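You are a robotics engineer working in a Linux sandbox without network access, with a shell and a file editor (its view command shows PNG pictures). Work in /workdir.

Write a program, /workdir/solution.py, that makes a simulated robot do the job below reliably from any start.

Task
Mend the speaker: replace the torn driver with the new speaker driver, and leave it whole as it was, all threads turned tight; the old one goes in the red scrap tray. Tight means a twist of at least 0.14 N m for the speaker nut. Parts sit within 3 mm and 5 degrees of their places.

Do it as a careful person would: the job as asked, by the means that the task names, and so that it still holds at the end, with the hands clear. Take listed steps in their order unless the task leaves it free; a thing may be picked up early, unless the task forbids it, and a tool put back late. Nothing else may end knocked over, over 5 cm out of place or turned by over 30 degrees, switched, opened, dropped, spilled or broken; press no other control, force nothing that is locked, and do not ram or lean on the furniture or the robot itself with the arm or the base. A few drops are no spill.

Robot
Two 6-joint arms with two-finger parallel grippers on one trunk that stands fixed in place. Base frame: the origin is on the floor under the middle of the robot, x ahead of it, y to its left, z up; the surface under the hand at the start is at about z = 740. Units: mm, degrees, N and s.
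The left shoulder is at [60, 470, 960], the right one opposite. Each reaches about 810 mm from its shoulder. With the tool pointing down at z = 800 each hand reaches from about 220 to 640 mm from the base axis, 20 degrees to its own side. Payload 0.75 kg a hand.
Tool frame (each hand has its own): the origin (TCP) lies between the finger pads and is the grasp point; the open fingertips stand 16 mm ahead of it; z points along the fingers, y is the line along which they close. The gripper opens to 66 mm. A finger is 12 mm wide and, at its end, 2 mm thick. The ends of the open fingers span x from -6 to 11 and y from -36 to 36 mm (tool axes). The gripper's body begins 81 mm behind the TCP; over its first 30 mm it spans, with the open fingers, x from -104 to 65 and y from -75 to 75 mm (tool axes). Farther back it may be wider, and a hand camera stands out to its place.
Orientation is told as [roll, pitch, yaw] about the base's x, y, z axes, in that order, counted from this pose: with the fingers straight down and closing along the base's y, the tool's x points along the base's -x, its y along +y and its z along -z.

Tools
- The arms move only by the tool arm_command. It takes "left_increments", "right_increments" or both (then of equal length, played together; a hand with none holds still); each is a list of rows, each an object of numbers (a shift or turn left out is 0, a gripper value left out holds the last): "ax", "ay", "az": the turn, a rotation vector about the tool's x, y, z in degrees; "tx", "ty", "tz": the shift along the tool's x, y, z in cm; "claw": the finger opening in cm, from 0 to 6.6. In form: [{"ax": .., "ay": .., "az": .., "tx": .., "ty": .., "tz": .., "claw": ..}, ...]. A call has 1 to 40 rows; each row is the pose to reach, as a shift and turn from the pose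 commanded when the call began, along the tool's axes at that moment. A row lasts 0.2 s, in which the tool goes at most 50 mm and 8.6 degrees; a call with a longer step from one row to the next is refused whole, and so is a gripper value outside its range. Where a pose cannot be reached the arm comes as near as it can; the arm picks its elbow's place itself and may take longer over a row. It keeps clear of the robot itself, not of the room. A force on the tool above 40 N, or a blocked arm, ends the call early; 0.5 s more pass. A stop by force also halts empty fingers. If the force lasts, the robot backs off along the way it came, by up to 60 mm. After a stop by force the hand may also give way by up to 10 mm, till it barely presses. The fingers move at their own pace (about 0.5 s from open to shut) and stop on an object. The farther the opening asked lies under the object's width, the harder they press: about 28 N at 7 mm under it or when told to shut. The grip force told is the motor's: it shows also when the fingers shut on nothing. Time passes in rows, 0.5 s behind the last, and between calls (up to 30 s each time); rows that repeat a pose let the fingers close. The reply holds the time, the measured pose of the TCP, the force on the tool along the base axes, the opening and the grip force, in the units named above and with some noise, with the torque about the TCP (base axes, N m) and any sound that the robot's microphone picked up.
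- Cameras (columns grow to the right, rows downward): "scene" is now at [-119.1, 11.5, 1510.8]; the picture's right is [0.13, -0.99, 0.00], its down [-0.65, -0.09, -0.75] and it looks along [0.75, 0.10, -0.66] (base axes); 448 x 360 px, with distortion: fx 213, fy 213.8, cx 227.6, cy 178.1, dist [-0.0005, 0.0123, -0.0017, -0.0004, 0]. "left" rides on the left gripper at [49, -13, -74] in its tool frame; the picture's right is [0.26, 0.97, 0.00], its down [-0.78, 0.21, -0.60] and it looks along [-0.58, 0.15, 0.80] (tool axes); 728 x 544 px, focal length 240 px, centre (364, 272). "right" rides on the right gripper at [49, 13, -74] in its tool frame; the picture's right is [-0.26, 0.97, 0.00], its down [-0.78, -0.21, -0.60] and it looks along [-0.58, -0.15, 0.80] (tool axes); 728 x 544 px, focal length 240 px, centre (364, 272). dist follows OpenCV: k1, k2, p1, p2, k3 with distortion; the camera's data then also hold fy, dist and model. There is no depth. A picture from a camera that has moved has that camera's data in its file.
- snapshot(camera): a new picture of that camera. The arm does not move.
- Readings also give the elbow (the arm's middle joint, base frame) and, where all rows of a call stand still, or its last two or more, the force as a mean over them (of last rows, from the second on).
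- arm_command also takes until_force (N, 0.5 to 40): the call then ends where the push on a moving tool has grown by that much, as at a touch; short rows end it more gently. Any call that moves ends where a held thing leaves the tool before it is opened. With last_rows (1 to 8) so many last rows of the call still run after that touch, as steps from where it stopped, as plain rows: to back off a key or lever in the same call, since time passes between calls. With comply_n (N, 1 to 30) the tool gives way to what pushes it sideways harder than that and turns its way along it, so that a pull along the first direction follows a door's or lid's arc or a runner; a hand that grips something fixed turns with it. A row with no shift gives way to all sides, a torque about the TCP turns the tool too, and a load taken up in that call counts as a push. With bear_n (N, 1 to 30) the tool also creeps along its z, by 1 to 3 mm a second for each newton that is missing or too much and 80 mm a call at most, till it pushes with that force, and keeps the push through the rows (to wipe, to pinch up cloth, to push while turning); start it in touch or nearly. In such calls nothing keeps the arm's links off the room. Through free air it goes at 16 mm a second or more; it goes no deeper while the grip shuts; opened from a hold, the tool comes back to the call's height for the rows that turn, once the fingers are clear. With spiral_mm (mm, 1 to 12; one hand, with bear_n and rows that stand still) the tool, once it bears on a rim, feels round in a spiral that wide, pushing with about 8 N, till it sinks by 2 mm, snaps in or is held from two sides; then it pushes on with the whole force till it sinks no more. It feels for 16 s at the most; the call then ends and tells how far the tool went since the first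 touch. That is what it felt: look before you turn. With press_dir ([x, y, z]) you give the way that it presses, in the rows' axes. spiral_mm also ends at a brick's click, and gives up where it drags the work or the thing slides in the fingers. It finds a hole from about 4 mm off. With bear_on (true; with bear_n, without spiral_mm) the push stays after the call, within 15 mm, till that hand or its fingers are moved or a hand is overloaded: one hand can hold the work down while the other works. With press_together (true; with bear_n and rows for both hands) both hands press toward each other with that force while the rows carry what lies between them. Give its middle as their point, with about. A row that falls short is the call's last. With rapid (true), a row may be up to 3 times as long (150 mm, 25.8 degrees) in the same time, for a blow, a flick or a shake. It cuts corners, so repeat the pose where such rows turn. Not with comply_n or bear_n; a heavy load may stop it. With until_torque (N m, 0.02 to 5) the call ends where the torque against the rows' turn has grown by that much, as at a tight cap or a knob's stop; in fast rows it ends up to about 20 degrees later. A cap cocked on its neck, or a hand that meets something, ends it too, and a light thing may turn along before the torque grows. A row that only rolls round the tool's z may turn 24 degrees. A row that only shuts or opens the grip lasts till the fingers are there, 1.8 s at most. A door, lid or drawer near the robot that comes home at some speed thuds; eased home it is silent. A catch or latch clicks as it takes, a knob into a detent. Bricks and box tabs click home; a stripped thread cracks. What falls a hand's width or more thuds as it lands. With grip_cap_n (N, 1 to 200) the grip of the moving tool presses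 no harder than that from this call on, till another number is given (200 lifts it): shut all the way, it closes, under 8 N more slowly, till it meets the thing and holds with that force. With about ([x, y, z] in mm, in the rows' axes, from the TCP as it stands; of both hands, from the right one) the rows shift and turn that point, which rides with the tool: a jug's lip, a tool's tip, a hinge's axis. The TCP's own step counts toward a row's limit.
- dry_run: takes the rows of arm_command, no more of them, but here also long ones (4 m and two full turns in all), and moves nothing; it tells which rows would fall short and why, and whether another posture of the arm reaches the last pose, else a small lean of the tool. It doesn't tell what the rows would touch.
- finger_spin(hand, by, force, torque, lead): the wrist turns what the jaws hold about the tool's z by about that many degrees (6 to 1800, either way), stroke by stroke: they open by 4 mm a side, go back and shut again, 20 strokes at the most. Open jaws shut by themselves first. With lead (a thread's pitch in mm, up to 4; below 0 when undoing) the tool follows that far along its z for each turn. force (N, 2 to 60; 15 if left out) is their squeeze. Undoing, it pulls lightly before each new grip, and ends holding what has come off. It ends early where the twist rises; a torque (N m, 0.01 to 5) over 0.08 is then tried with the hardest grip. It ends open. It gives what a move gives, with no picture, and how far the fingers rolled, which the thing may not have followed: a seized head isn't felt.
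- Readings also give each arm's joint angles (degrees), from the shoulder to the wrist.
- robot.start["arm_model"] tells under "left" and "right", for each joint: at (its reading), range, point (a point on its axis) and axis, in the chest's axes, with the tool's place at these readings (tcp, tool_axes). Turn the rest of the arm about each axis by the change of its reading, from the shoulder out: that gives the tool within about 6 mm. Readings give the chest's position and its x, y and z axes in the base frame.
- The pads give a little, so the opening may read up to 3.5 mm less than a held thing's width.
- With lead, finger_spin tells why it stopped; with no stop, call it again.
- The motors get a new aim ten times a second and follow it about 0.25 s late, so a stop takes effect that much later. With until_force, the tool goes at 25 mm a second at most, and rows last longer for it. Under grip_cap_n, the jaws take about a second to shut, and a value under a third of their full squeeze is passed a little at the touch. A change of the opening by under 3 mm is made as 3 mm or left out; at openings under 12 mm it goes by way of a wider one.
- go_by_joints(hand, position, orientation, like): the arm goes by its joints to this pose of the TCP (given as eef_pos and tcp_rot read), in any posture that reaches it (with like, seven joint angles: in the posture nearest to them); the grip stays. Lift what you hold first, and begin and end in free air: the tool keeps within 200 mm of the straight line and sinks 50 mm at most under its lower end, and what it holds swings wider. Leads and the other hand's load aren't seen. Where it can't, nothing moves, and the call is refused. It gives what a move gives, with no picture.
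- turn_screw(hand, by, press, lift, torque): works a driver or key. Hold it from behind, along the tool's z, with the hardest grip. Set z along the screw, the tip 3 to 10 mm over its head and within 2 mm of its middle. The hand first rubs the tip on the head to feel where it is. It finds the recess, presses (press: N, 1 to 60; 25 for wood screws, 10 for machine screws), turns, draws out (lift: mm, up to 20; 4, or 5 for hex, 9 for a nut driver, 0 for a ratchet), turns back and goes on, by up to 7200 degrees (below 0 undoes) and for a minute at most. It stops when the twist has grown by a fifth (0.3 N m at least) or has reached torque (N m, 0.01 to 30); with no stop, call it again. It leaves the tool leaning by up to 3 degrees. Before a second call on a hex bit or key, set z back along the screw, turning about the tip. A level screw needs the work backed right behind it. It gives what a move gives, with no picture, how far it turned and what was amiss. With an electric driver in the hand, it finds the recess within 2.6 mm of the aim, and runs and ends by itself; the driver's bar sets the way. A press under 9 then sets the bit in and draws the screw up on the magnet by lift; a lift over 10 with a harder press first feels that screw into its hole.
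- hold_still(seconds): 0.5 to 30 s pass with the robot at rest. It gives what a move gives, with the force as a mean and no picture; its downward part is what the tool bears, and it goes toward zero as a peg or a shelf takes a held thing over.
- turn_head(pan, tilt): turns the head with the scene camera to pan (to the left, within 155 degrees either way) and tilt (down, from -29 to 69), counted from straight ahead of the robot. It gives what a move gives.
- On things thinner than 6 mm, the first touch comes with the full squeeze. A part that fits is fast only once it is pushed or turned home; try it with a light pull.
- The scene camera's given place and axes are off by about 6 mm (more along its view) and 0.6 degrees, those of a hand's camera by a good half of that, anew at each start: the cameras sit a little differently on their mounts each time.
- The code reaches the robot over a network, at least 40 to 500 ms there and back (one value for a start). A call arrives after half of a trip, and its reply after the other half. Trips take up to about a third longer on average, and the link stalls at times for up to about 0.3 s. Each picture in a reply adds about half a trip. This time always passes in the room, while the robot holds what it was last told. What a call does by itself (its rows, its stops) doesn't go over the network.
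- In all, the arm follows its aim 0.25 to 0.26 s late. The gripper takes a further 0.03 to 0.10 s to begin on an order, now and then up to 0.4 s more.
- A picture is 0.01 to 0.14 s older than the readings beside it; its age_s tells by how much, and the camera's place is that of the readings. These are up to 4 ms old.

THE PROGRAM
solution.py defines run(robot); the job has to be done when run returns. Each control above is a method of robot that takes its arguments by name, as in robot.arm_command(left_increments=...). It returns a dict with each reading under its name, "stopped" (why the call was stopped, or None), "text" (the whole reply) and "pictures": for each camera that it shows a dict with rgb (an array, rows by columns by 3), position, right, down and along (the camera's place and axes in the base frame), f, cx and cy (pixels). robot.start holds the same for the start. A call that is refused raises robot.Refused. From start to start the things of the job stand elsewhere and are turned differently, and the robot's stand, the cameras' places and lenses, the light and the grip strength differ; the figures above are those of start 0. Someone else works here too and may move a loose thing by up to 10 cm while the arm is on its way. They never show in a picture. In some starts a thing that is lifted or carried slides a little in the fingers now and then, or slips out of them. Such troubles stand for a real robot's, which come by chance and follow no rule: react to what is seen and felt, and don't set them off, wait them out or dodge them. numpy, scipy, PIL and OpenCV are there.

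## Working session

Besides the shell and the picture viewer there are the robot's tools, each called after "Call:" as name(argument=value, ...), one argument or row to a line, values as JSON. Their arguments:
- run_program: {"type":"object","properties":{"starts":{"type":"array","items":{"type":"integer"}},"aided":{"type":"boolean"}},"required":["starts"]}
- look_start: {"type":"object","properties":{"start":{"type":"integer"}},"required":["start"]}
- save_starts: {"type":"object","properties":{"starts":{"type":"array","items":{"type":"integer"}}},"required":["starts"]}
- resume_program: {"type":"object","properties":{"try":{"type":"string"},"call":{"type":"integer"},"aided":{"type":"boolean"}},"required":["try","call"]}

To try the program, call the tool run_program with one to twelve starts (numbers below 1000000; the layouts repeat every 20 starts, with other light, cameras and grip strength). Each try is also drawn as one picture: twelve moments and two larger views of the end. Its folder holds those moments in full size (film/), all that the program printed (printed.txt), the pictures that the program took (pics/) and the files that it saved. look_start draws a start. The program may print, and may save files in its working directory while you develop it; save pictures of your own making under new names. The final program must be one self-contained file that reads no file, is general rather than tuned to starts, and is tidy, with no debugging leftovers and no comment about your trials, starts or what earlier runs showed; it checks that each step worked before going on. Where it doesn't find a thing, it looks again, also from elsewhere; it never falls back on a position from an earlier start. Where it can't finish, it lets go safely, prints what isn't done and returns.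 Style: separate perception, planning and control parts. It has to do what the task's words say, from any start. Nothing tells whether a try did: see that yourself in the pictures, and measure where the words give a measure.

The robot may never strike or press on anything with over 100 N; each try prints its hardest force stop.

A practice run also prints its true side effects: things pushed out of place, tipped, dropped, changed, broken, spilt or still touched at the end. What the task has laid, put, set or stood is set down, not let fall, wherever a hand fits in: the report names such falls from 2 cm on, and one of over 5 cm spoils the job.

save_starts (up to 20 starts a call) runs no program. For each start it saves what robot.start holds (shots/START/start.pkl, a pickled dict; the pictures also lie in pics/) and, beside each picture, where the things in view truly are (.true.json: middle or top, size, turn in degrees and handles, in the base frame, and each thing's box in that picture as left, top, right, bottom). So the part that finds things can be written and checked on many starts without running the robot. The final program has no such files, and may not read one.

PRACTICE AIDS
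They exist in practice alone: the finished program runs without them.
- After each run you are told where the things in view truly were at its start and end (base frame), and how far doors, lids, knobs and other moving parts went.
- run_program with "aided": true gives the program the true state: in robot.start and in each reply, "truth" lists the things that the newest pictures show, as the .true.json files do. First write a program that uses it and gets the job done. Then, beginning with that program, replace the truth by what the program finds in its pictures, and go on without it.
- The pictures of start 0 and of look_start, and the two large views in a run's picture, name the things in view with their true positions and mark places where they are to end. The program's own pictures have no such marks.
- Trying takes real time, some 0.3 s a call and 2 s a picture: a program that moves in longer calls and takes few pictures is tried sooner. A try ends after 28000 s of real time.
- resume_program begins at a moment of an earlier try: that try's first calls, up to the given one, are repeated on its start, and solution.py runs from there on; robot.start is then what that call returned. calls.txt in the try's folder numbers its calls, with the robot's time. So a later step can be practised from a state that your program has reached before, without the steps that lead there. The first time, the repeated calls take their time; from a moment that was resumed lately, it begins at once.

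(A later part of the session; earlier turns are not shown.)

```bash
cd /workdir && cat src/23_kit* src/24_fit*
```

```text
class Thing:
    """A thing of the job: its looks, its size, how it is gripped and where it is."""

    def __init__(self, name, outline, size, tip_z=0.0, weight=0.0, seat=None):
        self.name, self.outline, self.weight = name, outline, weight
        self.tip_z = tip_z                          # how far over its foot the fingertips hold it
        self.half, self.height = np.array(size[:2]) / 2, size[2]
        self.width, self.round = size[1], size[0] == size[1]
        self.solid = (Solid.drum(self.half[0], 0, self.height, 1.0) if self.round
                      else Solid.box(*self.half, 0, self.height, 1.0))
        self.pose = None                            # where it stands; None while it is unseen, held or seated
        self.seat = seat and Pose(seat)             # its place in the speaker's frame
        self.seated = seat is not None
        self.proud = 0.0                            # how far over that place it stands
        self.perch = None                           # its pose in the speaker's frame while it lies loose on it


class Kit:
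    """The things of the job, and which of them sit in the speaker."""

    def __init__(self):
        self.speaker = Thing("speaker", CLOSED, (180, 56, SEAM + GRILLE_HEIGHT), 33.0, 7.5)
        self.grille = Thing("grille", GRILLE, (180, 56, GRILLE_HEIGHT), 10.0, 1.0, (0, 0, SEAM))
        self.plate = Thing("clamp plate", PLATE, (166, 46, PLATE_HEIGHT), 1.5, 0.5, (0, 0, PLATE_SEAT))
        self.nuts = [Thing("nut", NUT, (22, 22, NUT_HEIGHT), 2.0, 0.2, (x, 0, NUT_SEAT)) for x in (-STUD_X, STUD_X)]
        self.torn = Thing("torn driver", TORN, (40, 40, DRIVER_HEIGHT), 18.5, 0.5)
        self.spare = Thing("new driver", DRIVER, (40, 40, DRIVER_HEIGHT), 18.5, 0.5)
        self.tray = Thing("scrap tray", TRAY, (90, 100, 20.0))
        self.things = [self.speaker, self.grille, self.plate, *self.nuts, self.torn, self.spare, self.tray]

    def where(self, thing):
        inside = thing.seat.raised(thing.proud) if thing.seated else thing.perch
        return self.speaker.pose @ inside if inside else thing.pose

    def standing(self, *but):
        return [thing for thing in self.things if thing.pose is not None and thing not in but]

    def screens(self, *but):
        """The solids that may hide something, with their poses."""
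        return [(thing.solid, self.where(thing)) for thing in self.things
                if thing not in but and (thing.pose or thing.perch and self.speaker.pose)]

    def likes(self, part):
        """The solids, with their poses, of what sits in the speaker and could be taken for this part."""
        if part is self.spare and part.seat:
            return [(Solid.drum(24.0, 0, DRIVER_HEIGHT + 2), self.speaker.pose @ Pose(part.seat.p * [-1, 1, 1]))]
        return [(Solid.drum(15.0, 0, NUT_HEIGHT + 3), self.where(nut)) for nut in self.nuts if nut.seated and part in self.nuts]

    def twin_at(self, thing, point):
        """Does another thing of the same looks lie at about this point?"""
        return any(other.outline is thing.outline and np.linalg.norm((other.pose.p - point)[:2]) < 25
                   for other in self.standing(thing))

    def landings(self, part):
        """The heights at which a part may come to lie on the speaker, each with its play."""
        if part in self.nuts:
            return [(NUT_SEAT, 0.5), (STUD_TOP, 0.5)]
        if part.round:
            return [(DECK, 0.5), (PLATE_SEAT, 0.5)]
        return [(level, 7.0) for level in np.arange(part.seat.p[2], STUD_TOP + 6, 14)]

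    def set_well(self, x):
        """Notes which well holds the torn driver."""
        self.torn.seat = self.spare.seat = Pose((x, 0, DRIVER_SEAT))
        self.set_seated(self.torn, True)

    def set_seated(self, thing, seated):
        """Notes that a part has gone into the speaker or come out, which changes the speaker's looks."""
        thing.seated, thing.pose, thing.perch = seated, None, None
        self.speaker.outline = CLOSED if self.grille.seated else PLATED if self.plate.seated else BARE
        if self.speaker.outline is BARE and self.torn.seat:
            x = self.torn.seat.p[0]
            well = (TORN_TOP.at(x, DRIVER_SEAT) if self.torn.seated
                    else CONE.at(x, DRIVER_SEAT) if self.spare.seated else WELL.at(x, 0))
            self.speaker.outline = BARE + CONE.at(-x, DRIVER_SEAT) + well

    def lodge(self, part, pose):
        """Notes where a part has come to lie, in the speaker's frame: in its seat, or loose."""
        error, nut = pose.p - part.seat.p, part in self.nuts
        self.set_seated(part, np.linalg.norm(error[:2]) < 3 and error[2] < 3 + nut * (THREAD - 1) and pose.tilt < 6.5)
        part.proud = float(np.clip(error[2], 0, nut * THREAD))
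        part.perch = None if part.seated else pose


# =============================================================================
# Perception: finding a part in a picture
# =============================================================================

BOARD_COLOUR = np.array([120.0, 155.0, 134.0])


def ramp(values, low, high):
    return np.clip((values - low) / (high - low), 0, 1)


def board_colour(rgb):
    """The green board's colour in this picture, or None if too little of it shows."""
    pixels = rgb[::4, ::4].reshape(-1, 3) + 1.0
    u, v = np.log(pixels[:, 1] / pixels[:, 0]), np.log(pixels[:, 2] / pixels[:, 1])
    green = pixels[(u - v > 0.2) & (u > 0.08) & (u < 0.7) & (v < 0.08) & (pixels[:, 1] > 45)]
    if len(green) < 120:
        return None
    return np.median(green / green[:, 1:2], axis=0) * np.percentile(green[:, 1], 65)


def colour_layers(rgb, board):
    """How much each pixel looks like each of the parts' materials."""
    level = np.log(rgb * (BOARD_COLOUR / board).astype(np.float32) + 4)
    u, v = level[..., 1] - level[..., 0], level[..., 2] - level[..., 1]
    lit = ramp(level.max(axis=2), 2.9, 3.4)
    solid = ramp(np.hypot(u - 0.25, v + 0.14), 0.08, 0.24)
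    return np.dstack([
        solid,
        solid * ramp(-level[..., 1], -5.1, -4.85),
        ramp(u, 0.3, 0.6) * ramp(v, -0.17, -0.05) * lit,
        1.6 * level.mean(axis=2),
        ramp(-v, 0.3, 0.8) * ramp(u, -0.7, -0.5) * lit,
        ramp(-u, 0.1, 0.4) * ramp(-v, 0.1, 0.35) * lit,
        ramp(-u, 0.4, 0.8) * ramp(v, -0.45, -0.25) * lit]).astype(np.float32)


class View:
    """One picture, with the camera's pose and the solids that ride with the camera, posed in its frame."""

    def __init__(self, picture, camera, board, screens=()):
        self.lens, self.camera, self.screens = Lens(picture), camera, list(screens)
        rgb = picture["rgb"]
        if "dist" in picture:
            given = np.array([[picture["f"], 0, picture["cx"]], [0, picture["fy"], picture["cy"]], [0, 0, 1]])
            wanted = np.array([[picture["f"], 0, picture["cx"]], [0, picture["f"], picture["cy"]], [0, 0, 1]])
            rgb = cv2.undistort(rgb, given, np.array(picture["dist"], float), None, wanted)
        self.rgb = cv2.GaussianBlur(rgb.astype(np.float32), (0, 0), 0.8)
        self.light = cv2.GaussianBlur(rgb.astype(np.float32) ** 2.2, (0, 0), 0.8)
        self.layers = colour_layers(self.rgb, board)

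    def project(self, points):
        return self.lens.project(self.camera, points)

    def shows(self, points, screens=()):
        """Which of these points lie in the picture with nothing before them."""
        seen = self.lens.inside(self.project(points)) & (self.camera.local(points)[:, 2] > 15)
        for solid, pose in [(solid, self.camera @ pose) for solid, pose in self.screens] + list(screens):
            seen &= ~solid.hides(pose, self.camera.p, points)
        return seen

    def layer_at(self, points, layer):
        """A colour layer's values at these points; NaN outside the picture."""
        pixels = self.project(points)
        index = np.clip(np.rint(pixels).astype(int), 0, self.lens.size - 1)
        return np.where(self.lens.inside(pixels, 0), self.layers[index[..., 1], index[..., 0], layer], np.nan)

    def clear(self, points):
        """A quick test for many points: does the sight to the table there pass the fingers?"""
        if not hasattr(self, "open_sight"):
            grid = np.dstack(np.meshgrid(*(np.arange(4, n + 8, 8) for n in self.lens.size)))
            far = 130 * self.lens.rays(Pose(), grid.reshape(-1, 2))
            hidden = [solid.hides(pose, np.zeros(3), far) for solid, pose in self.screens]
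            self.open_sight = ~np.any(hidden + [np.zeros(len(far), bool)], axis=0).reshape(grid.shape[:2])
        index = np.clip(self.project(points).astype(int), 0, self.lens.size - 1) // 8
        return self.open_sight[index[..., 1], index[..., 0]]


class Match:
    """An outline laid on a picture: its pose, how many edge points showed and which share of them fit.

    What the edges alone say about a step s from that pose: they cost s.weight.s - 2 pull.s.
    """

    def __init__(self, pose, count=0, share=0.0, weight=None, pull=None):
        self.pose, self.count, self.share, self.weight, self.pull = pose, count, share, weight, pull

    @property
    def merit(self):
        return self.share * self.count / (self.count + 6)


def rough_scores(view, outline, pose, steps, reach):
    """How well the outline suits the colours when the pose is moved by each of the steps."""
    axes = Rotation.from_rotvec(steps[:, 3:], degrees=True).as_matrix() @ pose.R
    origins = pose.p + steps[:, :3]
    high, low = (np.einsum("kij,nj->kni", axes, points, optimize=True) + origins[:, None] for points in (
        outline.points + outline.high * np.minimum(outline.depth, reach)[:, None],
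        outline.points + outline.low * reach))
    contrast = np.clip(view.layer_at(high, outline.layer) - view.layer_at(low, outline.layer), -1, 1)
    seen = outline.faces(np.einsum("kji,kj->ki", axes, view.camera.p - origins))
    seen &= np.isfinite(contrast) & view.clear(low)
    return np.where(seen, contrast, 0).sum(axis=1) / (seen.sum(axis=1) + 0.12 * len(outline))


def rough_poses(view, outline, pose, spread, keep=3):
    """The likeliest few poses within a covariance, by drawing many and breeding the best."""
    rng = np.random.default_rng(0)
    outline = outline[::max(1, len(outline) // 90)]
    values, vectors = np.linalg.eigh(spread)
    root = vectors * np.sqrt(np.maximum(values, 0))
    size = np.abs(outline.points).max()
    effect = np.linalg.norm(root * np.repeat([1, np.radians(size)], 3)[:, None], axis=0) + 1e-9
    pixel = np.linalg.norm(pose.p - view.camera.p) / view.lens.f
    reach = float(np.clip(effect.max(), 2.0, max(min(outline.depth.max(), 12.0), 2 * pixel)))
    draws = rng.normal(size=(int(np.clip(300 * effect.max() / reach, 300, 6000)), 6)) * 1.4
    draws[0] = 0
    while True:
        scores = rough_scores(view, outline, pose, draws @ root.T, reach) - 0.004 * (draws ** 2).sum(axis=1)
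        best = []
        for draw in draws[np.argsort(-scores)[:200]]:
            if all(np.abs((draw - other) * effect).max() > reach for other in best):
                best.append(draw)
        if reach <= max(2.0, 1.5 * pixel):
            return [pose.moved(root @ draw) for draw in best[:keep]]
        parents = np.repeat(best[:12], 70, axis=0)
        draws = np.vstack([best[:12], parents + rng.normal(size=parents.shape) * np.minimum(0.6 * reach / effect, 0.7)])
        reach *= 0.65


def edge_shifts(view, outline, pose, reach, screens):
    """Looks across each visible edge point: the points, their normals in the picture,
    how far off the edge lies along these and whether there is one."""
    outline = outline[outline.faces(pose.local(view.camera.p))]
    outline = outline[view.shows(pose.apply(outline.points), screens)]
    if len(outline) == 0:
        return np.zeros((0, 3)), np.zeros((0, 2)), np.zeros(0), np.zeros(0, bool)
    pixels, along, inward, outward = (view.project(pose.apply(outline.points + 0.1 * way))
                                      for way in (0, outline.tangents, outline.high, outline.low))
    along = unit(along - pixels)
    normals = along[:, ::-1] * [-1, 1]
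    normals *= np.sign(((outward - inward) * normals).sum(axis=1))[:, None]

    def across(image, places):
        spots = pixels[:, None] + places[..., None] * normals[:, None]
        return sum(sample(image, spots + k * along[:, None]) for k in (-1, 0, 1)) / 3

    places = np.arange(-reach - 2, reach + 2.01, 0.5)
    layers = np.concatenate([across(view.layers[..., k:k + 4].copy(), places) for k in (0, 4)], axis=2)
    profiles = layers[np.arange(len(outline)), :, outline.layer]
    falls = np.minimum(profiles[:, :-6] - profiles[:, 6:], 1.2) * (1 - 0.3 * (places[3:-3] / reach) ** 2)
    shifts, strength = peaks(falls, places[3:-3])
    near = np.arange(-2.5, 2.6, 0.5)
    colours = across(view.light, shifts[:, None] + near)
    extra, _ = peaks(np.linalg.norm(colours[:, 4:] - colours[:, :-4], axis=2), near[2:-2])
    return pose.apply(outline.points), normals, shifts + extra, strength > 0.16


def refine(view, outline, pose, prior, spread, screens):
    """Draws a pose onto the edges in the picture."""
    stiffness = np.linalg.inv(spread + 1e-4 * np.eye(6))
    for reach in (7, 5, 3, 2.5, 2.5):
        points, normals, shifts, found = edge_shifts(view, outline, pose, reach, screens)
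        if found.sum() < 6:
            return Match(pose)
        pixels = view.project(points)
        ways = list(np.eye(3)) + [np.radians(np.cross(axis, points - pose.p)) for axis in np.eye(3)]
        slopes = np.array([((view.project(points + 0.01 * way) - pixels) * normals).sum(axis=1) for way in ways]).T * 100
        trust = found * min(1.0, 40 / found.sum()) / 0.4 ** 2
        step = np.zeros(6)
        for scale in np.array([3.0, 1.5, 1.0, 1.0]) * reach / 5:
            weights = trust / (1 + ((slopes @ step - shifts) / scale) ** 2)
            weight, pull = slopes.T @ (slopes * weights[:, None]), slopes.T @ (weights * shifts)
            step = np.linalg.solve(weight + stiffness, pull - stiffness @ prior.step_to(pose))
        pose = pose.moved(step)
    fitting = found & (np.abs(slopes @ step - shifts) < 1.0)
    return Match(pose, len(points), float(fitting.mean()), weight, pull - weight @ step)


def find(view, outline, pose, spread, screens=()):
    """The best match of an outline near a pose. The spread is a covariance of steps, or six
    standard deviations; screens are the solids, with their poses, that may hide some of it."""
    spread = np.diag(np.square(spread)) if np.ndim(spread) == 1 else spread
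    matches = [refine(view, outline, start, pose, spread, screens)
               for start in [pose] + rough_poses(view, outline, pose, spread)]
    return max(matches, key=lambda match: match.merit)


def sweep(view, thing, centre, radius, screens, keep=5):
    """The likeliest few places for a thing that stands level with centre, within radius of it."""
    outline = thing.outline[::max(1, len(thing.outline) // 50)]
    reach = min(0.45 * thing.half[1], 13.0)
    line = np.arange(-radius, radius + 1, 1.2 * reach)
    shifts = np.array([(x, y, 0.0) for x in line for y in line if np.hypot(x, y) <= radius])
    shifts = shifts[view.shows(centre.p + shifts + UP * thing.height, screens)]
    yaws = [0.0] if thing.round else np.arange(-90.0, 90.0, 10.0)
    steps = np.array([np.r_[shift, 0, 0, yaw] for yaw in yaws for shift in shifts]).reshape(-1, 6)
    scores = np.concatenate([rough_scores(view, outline, centre, steps[k:k + 3000], reach)
                             for k in range(0, len(steps), 3000)] or [[]])
    best = []
    for step in steps[np.argsort(-scores)[:400]]:
        if all(np.linalg.norm(step[:2] - other[:2]) > 1.5 * thing.half[1] for other in best):
            best.append(step)
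    return [centre.moved(step) for step in best[:keep]]
```

```bash
cd /workdir && cat src/26_survey* src/28_sight* 
```

```text
# =============================================================================
# Perception: keeping track of the things and of the arms' misreading
# =============================================================================

MISREADING = np.array([1.5, 1.5, 2.0, 3.0, 3.0, 2.5])    # of each joint, in degrees
DRIFT = np.array([0.012, 0.015, 0.015, 0.02, 0.02, 0.015])  # its change over a degree of travel
LEVEL = [0, 1, 5]                                        # the steps open to a thing that stands
FIT_ERROR = np.array([0.25, 0.25, 0.6, 0.4, 0.4, 0.1])   # of a match, at the thing's top


class Survey:
    """A Kalman filter over each joint's misreading and each standing thing's x, y and yaw.

    Things stand level on known heights, so each look at one also tells how the arm is misread.
    """

    def __init__(self, hands, things):
        self.hands, self.things = hands, things
        self.slots = {hand: 6 * k + np.arange(6) for k, hand in enumerate(hands)}
        self.slots.update({thing: 6 * len(hands) + 3 * k + np.arange(3) for k, thing in enumerate(things)})
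        self.doubt = np.diag(np.r_[np.tile(MISREADING ** 2, len(hands)), np.zeros(3 * len(things))])
        self.postures = {hand: hand.q.copy() for hand in hands}

    def follow(self, hand):
        """Allows for the misreading having changed with the posture."""
        travel = np.abs(hand.q - self.postures[hand])
        travel[1:5] += 0.5 * travel[1:].max()
        slot = self.slots[hand]
        self.doubt[slot, slot] += DRIFT ** 2 * travel
        self.postures[hand] = hand.q.copy()

    def distrust(self, hand):
        """Allows for the misreading being other than was thought."""
        slot = self.slots[hand]
        self.doubt[slot, slot] += 0.3 * MISREADING ** 2

    def carried(self, hand, point):
        """The step that each degree of misreading gives to a point that rides with the hand."""
        tool, jacobian = hand.chain.forward(hand.q + hand.offset)
        jacobian[:3] += np.radians(np.cross(jacobian[3:].T, point - tool.p).T)
        slopes = np.zeros((6, len(self.doubt)))
        slopes[:, self.slots[hand]] = jacobian
        return slopes

    def apparent(self, hand, thing):
        """How each unknown moves the thing as the hand's camera sees it."""
        slopes = -self.carried(hand, thing.pose.p)
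        slopes[LEVEL, self.slots[thing]] = 1.0
        return slopes

    def spread(self, hand, thing):
        """The covariance of the step from where the camera should see the thing to where it does."""
        slopes, errors = self.apparent(hand, thing), np.diag(FIT_ERROR)
        errors[:3, 3:] = np.radians(np.cross(errors[3:, 3:], -0.8 * thing.height * UP).T)
        return slopes @ self.doubt @ slopes.T + errors @ errors.T

    def place(self, thing, pose, error, hand=None):
        """Starts a thing afresh at a pose, which may have been told by a hand."""
        thing.pose = Pose.level(pose.p, pose.yaw)
        change = np.eye(len(self.doubt))
        change[self.slots[thing]] = self.carried(hand, pose.p)[LEVEL] if hand else 0.0
        self.doubt = change @ self.doubt @ change.T
        self.loosen(thing, error)

    def face(self, thing, yaw):
        """Of a long thing's two like ends, counts as its front the one that points nearer to yaw."""
        thing.pose = Pose.level(thing.pose.p, yaw + wrap(thing.pose.yaw - yaw, 180.0))

    def loosen(self, thing, error):
        """Allows for the thing having shifted by about error mm, and turned to match."""
        slot = self.slots[thing]
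        self.doubt[slot, slot] += np.square([error, error, 0.0 if thing.round else min(0.7 * error, 20.0)])

    def swing(self, thing, pivot, angle):
        """Allows for the thing having turned by about this angle round a point."""
        step = angle * np.r_[np.radians(np.cross(UP, thing.pose.p - pivot))[:2], 1.0]
        self.doubt[np.ix_(self.slots[thing], self.slots[thing])] += np.outer(step, step)

    def learn(self, hand, thing, match):
        """Takes in a match from the picture that this hand has just taken."""
        seen = hand.pose.inverse() @ match.pose
        total = np.zeros(len(self.doubt))
        for _ in range(3):
            slopes = self.apparent(hand, thing)
            step = thing.pose.step_to(hand.pose @ seen) + slopes @ total
            gain = self.doubt @ slopes.T @ np.linalg.inv(np.eye(6) + match.weight @ self.spread(hand, thing))
            change = gain @ (match.weight @ step + match.pull) - total
            self.shift(change)
            total += change
        self.doubt -= gain @ match.weight @ slopes @ self.doubt
        self.doubt = (self.doubt + self.doubt.T) / 2

    def shift(self, change):
        for hand in self.hands:
            hand.offset = hand.offset + change[self.slots[hand]]
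        for thing in self.things:
            if thing.pose is not None:
                x, y, yaw = change[self.slots[thing]]
                thing.pose = thing.pose.moved(np.array([x, y, 0, 0, 0, yaw]))


# =============================================================================
# Perception: looking
# =============================================================================

FAIR, SURE = 0.5, 0.72      # merits of a match: enough where a thing is expected, and anywhere
REGION = Pose((450.0, 0.0, 0.0))


class Sight:
    """Takes pictures and keeps the survey up to date with them."""

    def __init__(self, link, survey, kit):
        self.link, self.survey, self.kit = link, survey, kit
        self.mounts = {hand: fit_mount(hand.side, link.start["pictures"][hand.side], hand.opening)
                       for hand in survey.hands}
        self.boards = {}

    def picture(self, camera):
        reply = self.link.call("snapshot", camera=camera)
        picture = reply["pictures"][camera]
        board = board_colour(picture["rgb"])
        if board is not None:
            self.boards[camera] = board
        return reply, picture, self.boards.get(camera, BOARD_COLOUR)

    def overview(self):
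        """A view of the scene camera."""
        _, picture, board = self.picture("scene")
        return View(picture, told_pose(picture), board)

    def spot(self, view, thing, level):
        """Looks for a thing in a view of the scene camera, and enters its rough place."""
        screens = self.kit.screens(thing)
        matches = [find(view, thing.outline, pose, [7, 7, 1, 0.3, 0.3, 0 if thing.round else 6], screens)
                   for pose in sweep(view, thing, REGION.raised(level).spun(90), 520, screens)]
        best = max(matches, key=lambda match: match.merit, default=Match(None))
        note("SPOT", thing.name, [(m.pose.p[:2].round(), round(m.pose.yaw), m.count, round(m.share, 2)) for m in matches])  # DBG
        if best.merit >= FAIR:
            self.survey.place(thing, Pose.level([*best.pose.p[:2], level], best.pose.yaw), 20.0)
        return best.merit >= FAIR

    def view(self, hand):
        """A view of a hand's camera."""
        reply, picture, board = self.picture(hand.side)
        hand.absorb_picture(picture)
        self.survey.follow(hand)
        if self.mounts[hand][1] < 0.7 and hand.held is None:
            self.mounts[hand] = max(self.mounts[hand], fit_mount(hand.side, picture, hand.opening), key=lambda fit: fit[1])
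        mount = self.mounts[hand][0]
        view = View(picture, hand.pose @ mount, board, [(solid, mount.inverse()) for solid in finger_solids(hand.opening)])
        view.raw = (picture, hand.q.copy(), reply.get("truth"))  # DBG
        return view

    def in_sight(self, hand, view, thing):
        """Poses the view by what is known now; returns what may hide the thing in it."""
        view.camera = hand.pose @ self.mounts[hand][0]
        held = [(hand.held.solid, hand.pose @ hand.hold)] if hand.held else []
        return self.kit.screens(thing) + held

    def observe(self, hand, view, thing, radius=130.0):
        """Looks for a standing thing where it should be, then round about; tells whether it was found."""
        screens, spread = self.in_sight(hand, view, thing), self.survey.spread(hand, thing)
        match = find(view, thing.outline, thing.pose, spread, screens)
        if match.merit < SURE and radius:
            wider = spread + np.diag(np.square([8, 8, 0, 0, 0, 0 if thing.round else 6]))
            others = [find(view, thing.outline, pose, wider, screens)
                      for pose in sweep(view, thing, thing.pose, radius, screens)]
            others = [other for other in others if other.merit > max(SURE, match.merit + 0.1)
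                      and not self.kit.twin_at(thing, other.pose.p)]
            match = max([match] + others, key=lambda one: one.merit)
        step = thing.pose.step_to(match.pose)
        surprise = step @ np.linalg.solve(spread, step)
        show(view, hand, thing, thing.outline, match, screens, f"step {step.round(1)} surprise {surprise:.0f}")  # DBG
        if match.merit < (SURE if surprise > 30 else FAIR):
            return False
        if step[2:5] @ np.linalg.solve(spread[2:5, 2:5], step[2:5]) > 20:
            self.survey.distrust(hand)
        if surprise > 30:
            self.survey.place(thing, Pose.level([*match.pose.p[:2], thing.pose.p[2]], match.pose.yaw), 20.0, hand)
        self.survey.learn(hand, thing, match)
        verify(view, hand, thing)  # DBG
        return True

    def look(self, hand, thing, radius=130.0):
        return self.observe(hand, self.view(hand), thing, radius)

    def inspect(self, hand, view, standing=False):
        """Finds how the held thing lies in the fingers; tells whether it was found.

        A picture tells little about distance. So a thing that still stands keeps its known
        height, and one that has been carried is taken to have slid along the fingers.
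        """
        view.camera = self.mounts[hand][0]
        best = Match(hand.hold)
        spreads = (([2.5, 0.3, 0.2, 0.5, 0.5, 0.7], [8, 0.5, 0.5, 1.5, 1.5, 1.5]) if standing else
                   ([0.3, 0.2, 1.5, 0.4, 0.8, 0.5], [3, 0.5, 6, 1.5, 10, 1.5]))
        for spread in spreads:
            match = find(view, hand.held.outline, hand.hold, spread)
            best = match if match.merit > best.merit + 0.08 else best
            if best.merit > SURE:
                break
        show(view, hand, hand.held, hand.held.outline, best, (), f"held {hand.hold.step_to(best.pose).round(1)}")  # DBG
        if best.merit >= FAIR:
            hand.hold = best.pose
        return best.merit >= FAIR

    def lodged(self, hand, view, part, anywhere=False):
        """A part's pose in the speaker's frame, near its seat or anywhere on top; None if it does not show there."""
        speaker, outline = self.kit.speaker, part.outline[part.outline.layer != SOLID]
        self.in_sight(hand, view, speaker)
        screens = self.kit.screens(speaker, part) + self.kit.likes(part)
        guesses = [(speaker.pose @ part.seat.raised(part.proud), [2.5, 2.5, 6, 3, 3, 2])]
        for level, play in self.kit.landings(part) if anywhere else ():
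            guesses += [(pose, [4, 4, play, play + 1, play + 1, 6])
                        for pose in sweep(view, part, speaker.pose.raised(level), 95, screens, 2)]
        matches = [find(view, outline, pose, np.multiply(spread, [1] * 5 + [not part.round]), screens)
                   for pose, spread in guesses]
        match = max(matches, key=lambda one: one.merit)
        pose = speaker.pose.inverse() @ match.pose
        show(view, hand, part, outline, match, screens, f"part {part.seat.step_to(pose).round(1)}")  # DBG
        on_top = (np.abs(pose.p[:2]) < speaker.half + 5).all() and pose.p[2] > part.seat.p[2] - 6
        return pose if on_top and match.merit > FAIR + 0.05 else None

    def torn_well(self, hand, view):
        """Along the open speaker, where the torn driver sits; None if neither well shows it."""
        self.in_sight(hand, view, self.kit.speaker)
        merits = {x: find(view, TORN_TOP.at(x, DRIVER_SEAT), self.kit.speaker.pose, [2, 2, 1, 0.5, 0.5, 1]).merit
                  for x in (-WELL_X, WELL_X)}
        note("WELLS", merits)  # DBG
        best = max(merits, key=merits.get)
        return best if merits[best] > max(FAIR, merits[-best] + 0.2) else None
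```

```bash
cd /workdir && cat src/30_plan* src/05_debug*
```

```text
# =============================================================================
# Planning: where things go
# =============================================================================

WORK_PLACE = (355.0, 95.0)      # both hands reach the speaker here
RELAY_PLACE = (330.0, 20.0)     # and small parts about here
CELL = 5.0


class Bench:
    """Where there is room on the board, from a view of the scene camera."""

    def __init__(self, view, kit):
        self.kit = kit
        x, y = np.meshgrid(np.arange(200, 680, CELL), np.arange(-330, 600, CELL), indexing="ij")
        self.cells = np.dstack([x, y, np.full(x.shape, BOARD)])
        green = cv2.medianBlur(np.uint8(view.layer_at(self.cells, SOLID) < 0.5), 5)
        _, labels, stats, _ = cv2.connectedComponentsWithStats(green)
        if len(stats) < 2:
            raise Trouble("the work board was not found")
        green = labels == 1 + stats[1:, cv2.CC_STAT_AREA].argmax()
        board = cv2.fillConvexPoly(np.zeros(x.shape, np.uint8), cv2.convexHull(np.argwhere(green)[:, ::-1].astype(np.int32)), 1)
        self.board = board
        hidden = ~view.shows(self.cells.reshape(-1, 3), kit.screens(kit.tray)).reshape(x.shape)
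        free = cv2.morphologyEx(np.uint8(green | hidden), cv2.MORPH_CLOSE, np.ones((15, 15), np.uint8)) & board
        self.free = free & np.roll(free, -6, axis=0)    # keeps off what stands at the back

    def level(self, point):
        """The height at which a thing lies that has come down at this point."""
        distances = np.linalg.norm(self.cells[..., :2] - point[:2], axis=2)
        return BOARD if self.board.flat[distances.argmin()] else TABLE + TRAY_FLOOR / 2

    def covered(self, footprints):
        """The cells under any of these things at these poses."""
        cover = np.zeros(self.free.shape, bool)
        for thing, pose in footprints:
            cover |= (np.abs(pose.local(self.cells)[..., :2]) <= thing.half + CELL / 2).all(axis=2)
        return np.uint8(cover)

    def place(self, thing, near, usable, footprints=(), yaws=(90.0, 0.0), margin=22.0):
        """The free place for a thing that is nearest to a point and passes a test, or None."""
        cover = self.covered([(other, other.pose) for other in self.kit.standing(thing)] + list(footprints))
        places = []
        for rank, yaw in enumerate(yaws):
            half = thing.half[::-1] if yaw else thing.half
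            on_board, in_the_way = (np.ones(2 * np.ceil((half + extra) / CELL).astype(int) + 1, np.uint8) for extra in (3, margin))
            fits = cv2.erode(self.free, on_board, borderValue=0) > cv2.dilate(cover, in_the_way)
            places += [(np.linalg.norm(point[:2] - near) + 40 * rank, yaw, *point) for point in self.cells[::2, ::2][fits[::2, ::2]]]
        poses = (Pose.level(point, yaw) for _, yaw, *point in sorted(places))
        return next((pose for pose in poses if usable(pose)), None)

    def work_place(self, others=()):
        """Where the speaker is opened: on the board and clear of other things, near the place that both hands reach."""
        cover = cv2.dilate(self.covered([(other, other.pose) for other in others]), np.ones((17, 41), np.uint8))
        fits = cv2.erode(self.free, np.ones((15, 39), np.uint8), borderValue=0) > cover
        if not fits.any():
            raise Trouble("there is no room on the work board")
        return Pose.level(min(self.cells[fits], key=lambda point: np.linalg.norm(point[:2] - WORK_PLACE)), 90.0)


def touches(thing, footprints, margin=10.0):
    """Does a round thing stand within margin of any of these things at these poses?"""
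    return any(other.solid.gaps(pose, thing.pose.p + UP) < thing.half[0] + margin for other, pose in footprints)


def work_footprints(kit, work):
    """What has to be clear for opening the speaker: its place and the lane of the hand that holds it down."""
    return [(kit.speaker, work @ Pose((x, y, 0))) for x, y in ((5, -17), (5, 17), (-85, -17), (-85, 17))]


def gateway(kit, hand, start, goal, height):
    """The poses by which a carried part leaves or nears the speaker's flank, so that it is over the speaker only briefly."""
    speaker = kit.speaker
    if hand.held is None or speaker.pose is None:
        return []
    inner, outer = sorted((start, goal), key=lambda pose: np.abs(speaker.pose.local(pose.p)[:2] / speaker.half).max())
    inside, outside = speaker.pose.local([inner.p, outer.p])
    if (np.abs(inside[:2]) > speaker.half).any() or abs(outside[0] - inside[0]) < 25:
        return []
    flank = speaker.half[1] + hand.held.half[1] + 8
    gates = [Pose(speaker.pose.apply([inside[0], y, height - speaker.pose.p[2]]), inner.R) for y in (flank, -flank)]
    return [min(gates, key=lambda gate: np.linalg.norm(gate.p - outer.p) + 5 * np.linalg.norm(hand.within_reach(gate).p - gate.p))]


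def skyline(kit, start, end):
    """The height of what stands near the way between two points."""
    way = np.linspace(start, end, 20)
    tops = [thing.pose.p[2] + thing.height for thing in kit.standing()
            if thing.solid.gaps(thing.pose, way * [1, 1, 0] + UP * (thing.pose.p[2] + 1)).min() < 130]
    return max(tops + [BOARD])


# =============================================================================
# Planning: how things are gripped
# =============================================================================

OPEN = 66.0
STRETCH = 596.0     # the longest safe way from shoulder to wrist
TRUNK = 160.0       # the hands keep ahead of this x
FINGERTIP = 16.0    # how far ahead of the TCP the fingers end
PAD = 3.0           # the middle of the pads, along the tool's x
BODY_POINTS = np.array([(x, y, -81) for x in np.linspace(-104, 65, 8) for y in np.linspace(-75, 75, 7)]
                       + [(x, y, -68) for x in (35, 62) for y in (-25, 0, 25)])


def grip_pose(thing, spin=0.0, lean=0.0):
    """The tool's pose in the frame of a thing that it grips."""
    aside = PAD * np.cos(np.radians(lean)) + 10 * np.sin(np.radians(lean))
    return tool_pose(UP * thing.tip_z, spin, lean) @ Pose((-aside, 0, -FINGERTIP))


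def opening_for(thing):
    return min(OPEN, thing.width + 16.0)


def finger_points(opening):
    corners = np.minimum(np.vstack(FINGER_PARTS), 42) + [0, opening / 2, 0]
    points = ((corners[:, None] + corners[None]) / 2).reshape(-1, 3)
    return np.vstack([points, points * MIRROR])


def grip_effort(kit, hand, thing, place, grip, margin=6.0):
    """How far the wrist has to roll for a grip on a thing at a place; infinite if it cannot be done with a margin."""
    tool = place @ grip
    if max(np.linalg.norm(hand.chain.wrist(tool.raised(rise))) for rise in (0, 70)) > STRETCH - margin:
        return np.inf
    points = tool.apply(np.vstack([BODY_POINTS, finger_points(opening_for(thing))]))
    if points[:, 0].min() < TRUNK:
        return np.inf
    obstacles = [other for other in kit.standing(thing, kit.tray) if other.solid.gaps(other.pose, place.p + UP) > 0]
    if (hand.held is not thing and thing.solid.gaps(place, tool.apply(BODY_POINTS)).min() < 3
            or any(other.solid.gaps(other.pose, points).min() < 6 for other in obstacles)):
        return np.inf
    q = hand.chain.posture(tool)
    return abs(q[5]) if hand.chain.slack(q) > 5 and q[4] > 15 else np.inf


class Carry:
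    """A plan to take a thing somewhere: the hand, its grip in the thing's frame, the place
    to go to, and by how much more a round thing is turned on the way."""

    def __init__(self, hand, thing, grip, target, spin=0.0):
        self.hand, self.thing, self.grip, self.target, self.spin = hand, thing, grip, target, spin


def plan_carry(kit, hand, thing, target, into_speaker=False):
    """A carry of a thing by this hand to a target, or None.

    On the speaker the hand stands upright, with its camera looking along it.
    """
    source = kit.where(thing)
    spins = range(0, 360, 30) if thing.round else (0, 180)
    leans = (0,) if into_speaker else (0, 15, 25, 33, 42, 50) if thing.round else (0, 10, -10, 20, -20)
    for lean in leans:
        take, give = ({spin: grip_effort(kit, hand, thing, place, grip_pose(thing, spin, lean))
                       for spin in ((0,) if fixed else spins)}
                      for place, fixed in ((source, thing.seated), (target, into_speaker)))
        effort, first, last = min(((take[a] + give[b], a, b) for a in take for b in give if thing.round or a == b))
        if np.isfinite(effort):
            return Carry(hand, thing, grip_pose(thing, first, lean), target, last - first)
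    return None


def can_take(kit, hand, thing, place, margin=6.0):
    """Could this hand, standing upright, pick the thing up from that place?"""
    spins = range(0, 360, 45) if thing.round else (0,)
    return any(np.isfinite(grip_effort(kit, hand, thing, place, grip_pose(thing, spin), margin)) for spin in spins)


def can_put(kit, hand, thing, place):
    """Could this hand bring the thing to that place?"""
    if hand.held is thing:
        return np.isfinite(grip_effort(kit, hand, thing, place, hand.hold.inverse(), 0.0))
    if hand.held or kit.where(thing) is None or np.linalg.norm(place.p - hand.chain.shoulder) > 730:
        return False
    return plan_carry(kit, hand, thing, place) is not None


def plan_handing(bench, hands, thing, taker, near, footprints=()):
    """A hand and a free place for it to put a thing, from where the taker can pick it up; or None."""
    kit = bench.kit
    for giver in sorted(hands, key=lambda hand: np.linalg.norm(hand.chain.shoulder[:2] - near)):
        if giver.held is thing or kit.where(thing) and can_put(kit, giver, thing, kit.where(thing)):
            place = bench.place(thing, near, lambda pose: can_take(kit, taker, thing, pose, 13.0)
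                                and can_put(kit, giver, thing, pose), footprints)
            if place:
                return giver, place
    return None


def viewpoint(hand, point, rise, spin=0.0):
    """A pose from which a hand's camera has a point in sight, about rise mm under the fingers."""
    way = (point - hand.chain.shoulder) * [1, 1, 0]
    distance = np.linalg.norm(way)
    back = distance - np.clip(distance, 240.0, 500.0)
    heading = np.degrees(np.arctan2(way[1], way[0]))
    return tool_pose(point - back * unit(way) + UP * rise, heading + spin * (back == 0),
                     np.degrees(np.arctan2(back, rise + 75.0)))


def gripped_pose(thing, seen):
    """A thing's pose in the tool's frame once the fingers have centred and squared it."""
    up = unit(seen.R[:, 2] * [1, 0, 1])
    side = unit(np.cross(up, seen.R[:, 0]) if thing.round else seen.R[:, 1] * [0, 1, 0])
    return Pose(seen.p * [1, 0, 1], np.c_[np.cross(side, up), side, up])
import pickle, time, os, traceback
_LOG = open('log.txt', 'w')
_T0 = time.time()
def note(*a):
    print(*a, file=_LOG); _LOG.flush()
def extra(rep):
    return ' | '.join(l.split('; the commanded')[0] for l in rep['text'].split('\n') if not l.startswith(('left_', 'right_', 'chest', 'head pan', 'time:', 'stops so far')) and 'joints allow' not in l)
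def things(rep):
    return [(t['name'].replace('speaker ',''), t['centre'], t['yaw'], t['tilt']) for t in rep.get('truth') or [] if 'centre' in t and not any(w in t['name'] for w in ('leaflet', 'board', 'tray'))]
np.set_printoptions(precision=2,suppress=True,linewidth=220)
_N=[0]
def show(view,hand,thing,outline,match,screens,text):
    _N[0]+=1;n=_N[0]
    note(f"SEE {n} {hand.side[0]} {thing.name} n={match.count} share={match.share:.2f} {text}")
    im=view.raw[0]['rgb'][:,:,::-1].copy()
    P,nn,s,f=edge_shifts(view,outline,match.pose,2.5,screens)
    if len(P):
        for q,a,b in zip(view.project(P),f,s): cv2.circle(im,(int(q[0]*8),int(q[1]*8)),9,(0,0,255) if not a else (0,255,0) if abs(b)<1 else (0,200,255),-1,cv2.LINE_AA,3)
    im=cv2.rotate(im,cv2.ROTATE_180);cv2.putText(im,f"{n} {thing.name} {match.share:.2f}",(5,22),0,0.7,(0,255,255),2)
    cv2.imwrite(f'see{n:03d}.jpg',im,[cv2.IMWRITE_JPEG_QUALITY,80])
def verify(view,hand,thing):
    name={'speaker':'speaker body','grille':'speaker grille','clamp plate':'driver clamp','nut':'speaker nut','new driver':'speaker driver'}.get(thing.name,thing.name)
    T=[t for t in view.raw[2] or [] if t['name']==name and 'centre' in t]
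    e=''
    if T:
        t=min(T,key=lambda t:np.linalg.norm(t['centre'][:2]-thing.pose.p[:2]));e=f"err {(thing.pose.p[:2]-t['centre'][:2]).round(1)} {0 if thing.round else wrap(thing.pose.yaw-t['yaw'],180):.1f}"
    note(f"    at {thing.pose.p.round(1)} {thing.pose.yaw:.1f} off {hand.offset.round(1)} {e}")
RESUME=None
STOP=99
_C=[0]
def calls(): return _C[0]
class Counted:
    def __init__(s,r):
        s.r=r;s.start=pickle.load(open(os.path.dirname(RESUME)+'/start.pkl','rb')) if RESUME else r.start;s.Refused=r.Refused
        pickle.dump(s.start,open('start.pkl','wb'))
    def __getattr__(s,k):
        f=getattr(s.r,k)
        def g(**a):
            rep=f(**a);_C[0]+=1;s.last=rep;return rep
        return g
class _P(pickle.Pickler):
    def persistent_id(s,o):
        if isinstance(o,Counted): return 'robot'
        if isinstance(o,type) and globals().get(o.__name__) is o and o.__module__==Pose.__module__: return o.__name__
        if isinstance(o,Outline):
            for k in ('CLOSED','PLATED','BARE','GRILLE','PLATE','NUT','DRIVER','TORN','TRAY'):
                if globals()[k] is o: return k
def restore(robot,repair):
    if not RESUME: return 0,repair
    class U(pickle.Unpickler):
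        def persistent_load(s,k): return robot if k=='robot' else globals()[k]
    i,c,n,r=U(open(RESUME,'rb')).load();_C[0]=c;_N[0]=n
    for k,v in vars(repair).items(): vars(r).setdefault(k,v)
    for a,b in zip(r.kit.things,repair.kit.things):
        for k,v in vars(b).items():
            if k in('tip_z','weight') or k not in vars(a): setattr(a,k,v)
    for a,b in zip(r.hands,repair.hands):
        for k,v in vars(b).items(): vars(a).setdefault(k,v)
    r.left.partner,r.right.partner=r.right,r.left
    if r.link is repair.link: r.link.latched=i<=2 or i>13
    r.left.link=r.right.link=r.sight.link=r.link
    for n in r.kit.nuts: n.outline=NUT
    return i,r
def checkpoint(i,first,name,repair):
    if i<first or i>STOP: return False
    WATCH[1:]={2:['speaker grille'],3:['speaker nut'],4:['speaker nut'],5:['driver clamp'],7:['torn driver'],8:['speaker driver'],9:['driver clamp'],10:['speaker nut','driver clamp'],11:['speaker nut','driver clamp'],12:['speaker nut','driver clamp'],13:['speaker grille'],14:['speaker grille'],15:['speaker grille']}.get(i,[])
    note(f"==== STEP {i} {name} call {calls()} real {time.time()-_T0:.0f} cpu {time.process_time():.0f}")
    with open(f'ck{i:02d}.pkl','wb') as f: _P(f).dump((i,calls(),_N[0],repair))
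    return True
TNAME={'speaker':'speaker body','grille':'speaker grille','clamp plate':'driver clamp','nut':'speaker nut','new driver':'speaker driver'}
def truth_now(rep,part):
    T=rep.link.robot.last.get('truth') or []
    B=[t for t in T if t['name']=='speaker body'];P=[t for t in T if t['name']==TNAME.get(part.name,part.name)]
    if not B or not P: return ''
    b=Pose.level([*B[0]['centre'][:2],BOARD],rep.kit.speaker.pose.yaw+wrap(B[0]['yaw']-rep.kit.speaker.pose.yaw,180))
    P=[(b.local(np.array(t['centre'])-UP*part.height/2)-part.seat.p,t) for t in P]
    d,t=min(P,key=lambda x:np.linalg.norm(x[0]))
    return f"true {d.round(1)} yaw {t['yaw']} tilt {t['tilt']} body {B[0]['centre']} {B[0]['yaw']} {B[0]['tilt']}"

WATCH=['speaker body']
def brief(rep):
    return ' '.join(f"<{t['name'].split()[-1]} {' '.join(str(round(v,1)) for v in t['centre'])} y{t['yaw']} t{t['tilt']}>" for t in rep.get('truth') or [] if t['name'] in WATCH and 'centre' in t)
```

```bash
cd /workdir && cat src/40_control*
```

```text
# =============================================================================
# Control: one arm
# =============================================================================

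JOINT_PLAY = np.array([0.30, 0.74, 0.22, 0.18, 0.18, 0.35])      # degrees that friction holds a joint back
JOINT_STIFFNESS = np.radians([60, 200, 180, 70, 55, 20])         # N m a degree
MOMENT = 4300.0                                                  # the most that an arm lifts, in N mm about its shoulder
QUIVER_PHASES = np.radians([0, 90, 90, 180, 270, 45])


def eased(count):
    """Shares of a way that start and end gently."""
    shares = np.arange(1, count + 1) / count
    return 0.5 * shares + 0.5 * shares ** 2 * (3 - 2 * shares)


class Link:
    """The robot's controls; notes from the sounds in their replies whether the grille is latched."""

    def __init__(self, robot):
        self.robot, self.start, self.latched = robot, robot.start, True

    def call(self, control, **arguments):
        try:
            reply = getattr(self.robot, control)(**arguments)
        except self.robot.Refused as refusal:
            raise Trouble(f"a call was refused ({refusal})") from refusal
        for sound in re.findall(r"\b(snap|pop)\b", reply["text"]):
            self.latched = sound == "snap"
        return reply


class Hand:
    """Moves one arm. Poses given to it are true ones: it allows for the joints' misreading,
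    for their friction and for their giving way under a load."""

    def __init__(self, link, side):
        self.link, self.side = link, side
        self.chain = Chain(link.start, side)
        self.q = np.array(link.start[side + "_joint angles"], float)[Chain.JOINTS]
        self.offset = np.zeros(6)   # true joint angles less the read ones
        self.lag = np.zeros(6)      # commanded joint angles less the read ones
        self.lift = 0.0             # upward force that the hand is to exert
        self.friction = 1.0         # how much more than usual the joints stick in this posture
        self.held = None            # the thing in the fingers
        self.hold = None            # and its pose in the tool's frame
        self.partner = None         # the other hand
        self.absorb(link.start)
        self.from_camera = told_pose(link.start["pictures"][side]).inverse() @ self.pose

    def take_angles(self, tool, rough):
        """The tool's pose is told more finely than the joint angles, so these are worked out from it."""
        exact = self.chain.solve(tool, rough)
        q = rough if exact is None or np.abs(exact - rough).max() > 1.5 else exact
        self.lag, self.q = self.lag - (q - self.q), q

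    def absorb_picture(self, picture):
        self.take_angles(told_pose(picture) @ self.from_camera, self.q)

    def absorb(self, reply):
        """Takes over the readings of a reply."""
        side = self.side
        axes = Rotation.from_euler("xyz", reply[side + "_tcp_rot"], degrees=True).as_matrix()
        self.take_angles(Pose(reply[side + "_eef_pos"], axes @ TOOL_DOWN),
                         np.array(reply[side + "_joint angles"], float)[Chain.JOINTS])
        self.opening = float(reply[side + "_grip_width"])
        self.force = np.array(reply[side + "_force"], float)
        self.torque = np.array(reply[side + "_ft_torque"], float)
        self.stopped, self.text = reply["stopped"], reply["text"]
        if "commanded pose" in self.text:
            self.lag = np.zeros(6)

    @property
    def pose(self):
        return self.chain.pose(self.q + self.offset)

    @property
    def pads(self):
        """The point between the middles of the pads."""
        return self.pose.apply([PAD, 0, 0])

    @property
    def twist(self):
        """The torque that the last joint exerts clockwise, seen from above, with its friction."""
        return float(-self.torque @ self.chain.pose(self.q).R[:, 2])

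    @property
    def hang(self):
        """How far the hand, with what it holds, reaches down from the TCP."""
        return max(FINGERTIP, -(self.pose.R @ self.hold.p)[2]) if self.held else FINGERTIP

    def give(self, q):
        """The lag with which the joints exert one newton upward."""
        return np.degrees(self.chain.forward(q)[1][2]) / 1000 / JOINT_STIFFNESS

    def sag(self, q):
        return self.lift * self.give(q)

    def rows(self, commands, opening=None):
        """Rows for arm_command that lead through these commanded joint angles."""
        start = self.chain.pose(self.q + self.lag).inverse()
        rows = []
        for q in commands:
            step = start @ self.chain.pose(q)
            row = dict(zip(("tx", "ty", "tz", "ax", "ay", "az"),
                           map(float, np.r_[step.p / 10, turn_vector(step.R)])))
            if opening is not None:
                row["claw"] = float(np.clip(opening, 0, OPEN)) / 10
            rows.append(row)
        return rows

    def spaced(self, commands, scale):
        """Splits steps that are too long for one row; rapid rows may be longer by a scale."""
        result, last = [], self.q + self.lag
        for q in commands:
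            step = self.chain.pose(last).step_to(self.chain.pose(q))
            count = int(max(np.linalg.norm(step[:3]) / 44, np.linalg.norm(step[3:]) / 7.8,
                            np.abs(q - last).max() / 12) / scale) + 1
            result += [last + (q - last) * k / count for k in range(1, count + 1)]
            last = q
        return result

    def send(self, commands, opening=None, **options):
        """Plays commanded joint angles; False if the robot stopped before their end."""
        commands = self.spaced(commands, 3.0 if "rapid" in options else 1.0)
        for first in range(0, len(commands), 40):
            part = commands[first:first + 40]
            reply = self.link.call("arm_command", **{self.side + "_increments": self.rows(part, opening)}, **options)
            self.lag = part[-1] - self.q
            self.absorb(reply)
            self.partner.absorb(reply)
            note(f"  {self.side[0]} #{calls()} t={reply['time']} n={len(part)} p={self.pose.p.round(1)} q6={self.q[5]:.0f} lag={self.lag.round(1)} F={self.force} T={self.torque} w={self.opening} g={reply[self.side + '_grasp_force']} {options or ''} {extra(reply)} {brief(reply)}")  # DBG
            if self.held and ("left the tool" in self.text or self.opening < self.held.width - 7):
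                thing, self.held, self.lift = self.held, None, 0.0
                raise Slipped(thing, self.pose @ self.hold)
            if "out of reach" in self.text:
                short, self.lag = np.abs(self.lag).max(), self.sag(self.q)
                if short > 6:
                    raise Trouble(f"the {self.side} arm could not go its way")
            if self.stopped:
                break
        return not self.stopped

    def within_reach(self, pose):
        """This pose, drawn towards the shoulder as far as the arm's length and strength need it."""
        wrist = self.chain.wrist(pose)
        too_far = np.linalg.norm(wrist[:2]) - np.sqrt(max(STRETCH ** 2 - wrist[2] ** 2, 0.0))
        if self.held:
            too_far = max(too_far, np.linalg.norm((pose.p - self.chain.shoulder)[:2]) - MOMENT / self.held.weight)
        return pose.shifted(-unit(wrist * [1, 1, 0]) * max(too_far, 0.0))

    def path(self, goals, pace):
        """Read joint angles, about pace mm apart, along the straight ways from pose to pose."""
        start, q, path = self.pose, self.q + self.offset, []
        for goal in goals:
            near = np.abs(start.step_to(goal)[3:]).max() < 15 and np.linalg.norm(goal.p - start.p) < 100
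            end = self.chain.solve(goal, q) if near else self.chain.posture(goal)
            if self.chain.slack(end) < 0:
                raise Trouble(f"the {self.side} hand cannot reach {goal.p.round()}")
            count = int(np.ceil(1.3 * max(np.linalg.norm(goal.p - start.p) / pace, np.abs(end - q).max() / 7, 0.5)))
            for share in eased(count):
                seed = q + (end - q) * share
                straight = self.chain.solve(Pose(start.p + (goal.p - start.p) * share, self.chain.pose(seed).R), seed)
                usable = self.chain.slack(straight) > 0 and np.abs(straight - seed).max() < 40
                path.append((straight if usable else seed) - self.offset)
            start, q = goal, end
        return path

    def led(self, path):
        """Commands that make the joints follow a path: each leads by its friction's play."""
        commands, last, lead = [], self.q, np.clip(self.lag - self.sag(self.q), -JOINT_PLAY, JOINT_PLAY)
        for q in path:
            moving = np.abs(q - last) > 0.03
            lead, last = np.where(moving, np.sign(q - last) * JOINT_PLAY, lead), np.where(moving, q, last)
            commands.append(q + self.sag(q) + lead)
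        return commands

    def reach(self, *goals, pace=30.0, opening=None):
        """Goes straight from pose to pose; the hand may touch something on the way."""
        if not self.send(self.led(self.path(goals, pace)), opening):
            raise Trouble(f"the {self.side} hand was stopped")

    def move(self, *goals, pace=30.0, opening=None):
        """The same through free air, where the joints cannot lag by much."""
        self.reach(*goals, pace=pace, opening=opening)
        sag = self.sag(self.q)
        self.lag = sag + np.clip(self.lag - sag, -2.2 * JOINT_PLAY, 2.2 * JOINT_PLAY)
        self.friction = 1.0

    def quivering(self, steps):
        """Commands for steps of joint angles, upward force and strength of quiver.

        Quivering frees the joints of their friction: they come to rest at their command, and yield to what guides them.
        """
        return [q + force * self.give(q) + strength * self.friction * JOINT_PLAY * np.sin(np.pi / 3 * k + QUIVER_PHASES)
                for k, (q, force, strength) in enumerate(steps)]

    def glide(self, goal, pace=1.6, calming=16, lift=None):
        """Goes to a pose quivering, changes there to exerting this upward force, and calms down."""
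        steps = [(q, self.lift, 1.7) for q in self.path([goal], pace)]
        end = steps[-1][0]
        if lift is not None:
            steps += [(end, force, 1.7) for force in np.linspace(self.lift, lift, 9)]
            self.lift = lift
        steps += [(end, self.lift, strength) for strength in (*np.linspace(1.7, 0.65, calming), 0, 0)]
        if not self.send(self.quivering(steps)):
            raise Trouble(f"the {self.side} hand was stopped")

    def learn_rest(self, kept):
        """At rest in free air, puts most of the lag that is left down to where the command truly stands."""
        sag = self.sag(self.q)
        self.lag = sag + kept * (self.lag - sag)

    def settle(self, goal, tolerance=1.0, pace=8.0):
        """Comes to rest at a pose, quivering harder as long as it falls short."""
        for attempt, kept in enumerate((0.2, 0.5, 0.5, 0.6)):
            self.friction = max(self.friction, 1 + 0.2 * (attempt - 1))
            self.glide(goal, pace)
            error = self.pose.step_to(goal)
            if error[2] < -9:
                raise Trouble(f"the {self.side} hand has come down on something")
            self.learn_rest(kept)
            note(f"    settle {error.round(1)}")  # DBG
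            if np.linalg.norm(error[:2]) < tolerance + 0.7 * attempt and abs(error[2]) < 1.8 + 0.2 * attempt:
                break

    def bear(self, lift, rows=3):
        """Changes the upward force that the hand exerts where it is."""
        before = self.sag(self.q)
        self.lift = lift
        change = self.sag(self.q) - before
        if not self.send([self.q + self.lag + change * (k + 1) / rows for k in range(rows)]):
            self.lift = self.partner.lift = 0.0
            raise Trouble(f"the {self.side} hand was stopped")

    def over(self, centre, angle):
        """Read joint angles with the tool upright, its pads round a point and its last joint at this angle."""
        q = np.r_[self.q[:5], angle] + self.offset
        axes = self.chain.pose(q).R
        axes = turn(np.degrees(np.cross(axes[:, 2], -UP))) @ axes
        return self.chain.solve(Pose(centre - PAD * axes[:, 0], axes), q) - self.offset

    def arc(self, centre, angle, pace):
        """The way, in steps of about pace degrees, on which the tool turns round a point to this angle."""
        angles = np.linspace(self.q[5], angle, int(abs(angle - self.q[5]) / pace) + 2)
        return [self.over(centre, step) for step in angles[1:]]

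    def spin(self, centre, angle, hop=None, **options):
        """Turns the tool briskly round a point and calms down; False if it was stopped.

        With a hop, the tool turns that much higher up and comes down only then.
        """
        path = self.arc(centre + UP * (hop or 0), angle, 21.0)
        calming = len(path)
        if hop is not None:
            path += [self.over(centre + UP * hop * max(share, 0), angle) for share in np.linspace(0.75, -2, 12)]
            calming = 12
        strengths = [*[1.7] * (len(path) - calming), *np.linspace(1.7, 0.65, calming), 0, 0, 0]
        steps = zip(path + path[-1:] * 3, [self.lift] * len(strengths), np.outer(strengths, [1, 1, 1, 1, 1, 0]))
        return self.send(self.quivering(steps), rapid=True, **options)

    def roll(self, centre, angle, pace, rest=0, **options):
        """Turns the tool steadily round a point and rests for some rows; False if it was stopped."""
        path = self.arc(centre, angle, pace)
        return self.send([q + self.sag(q) for q in path + path[-1:] * rest], **options)

    def grip(self, opening):
        self.send([self.q + self.lag] * 2, opening)
```

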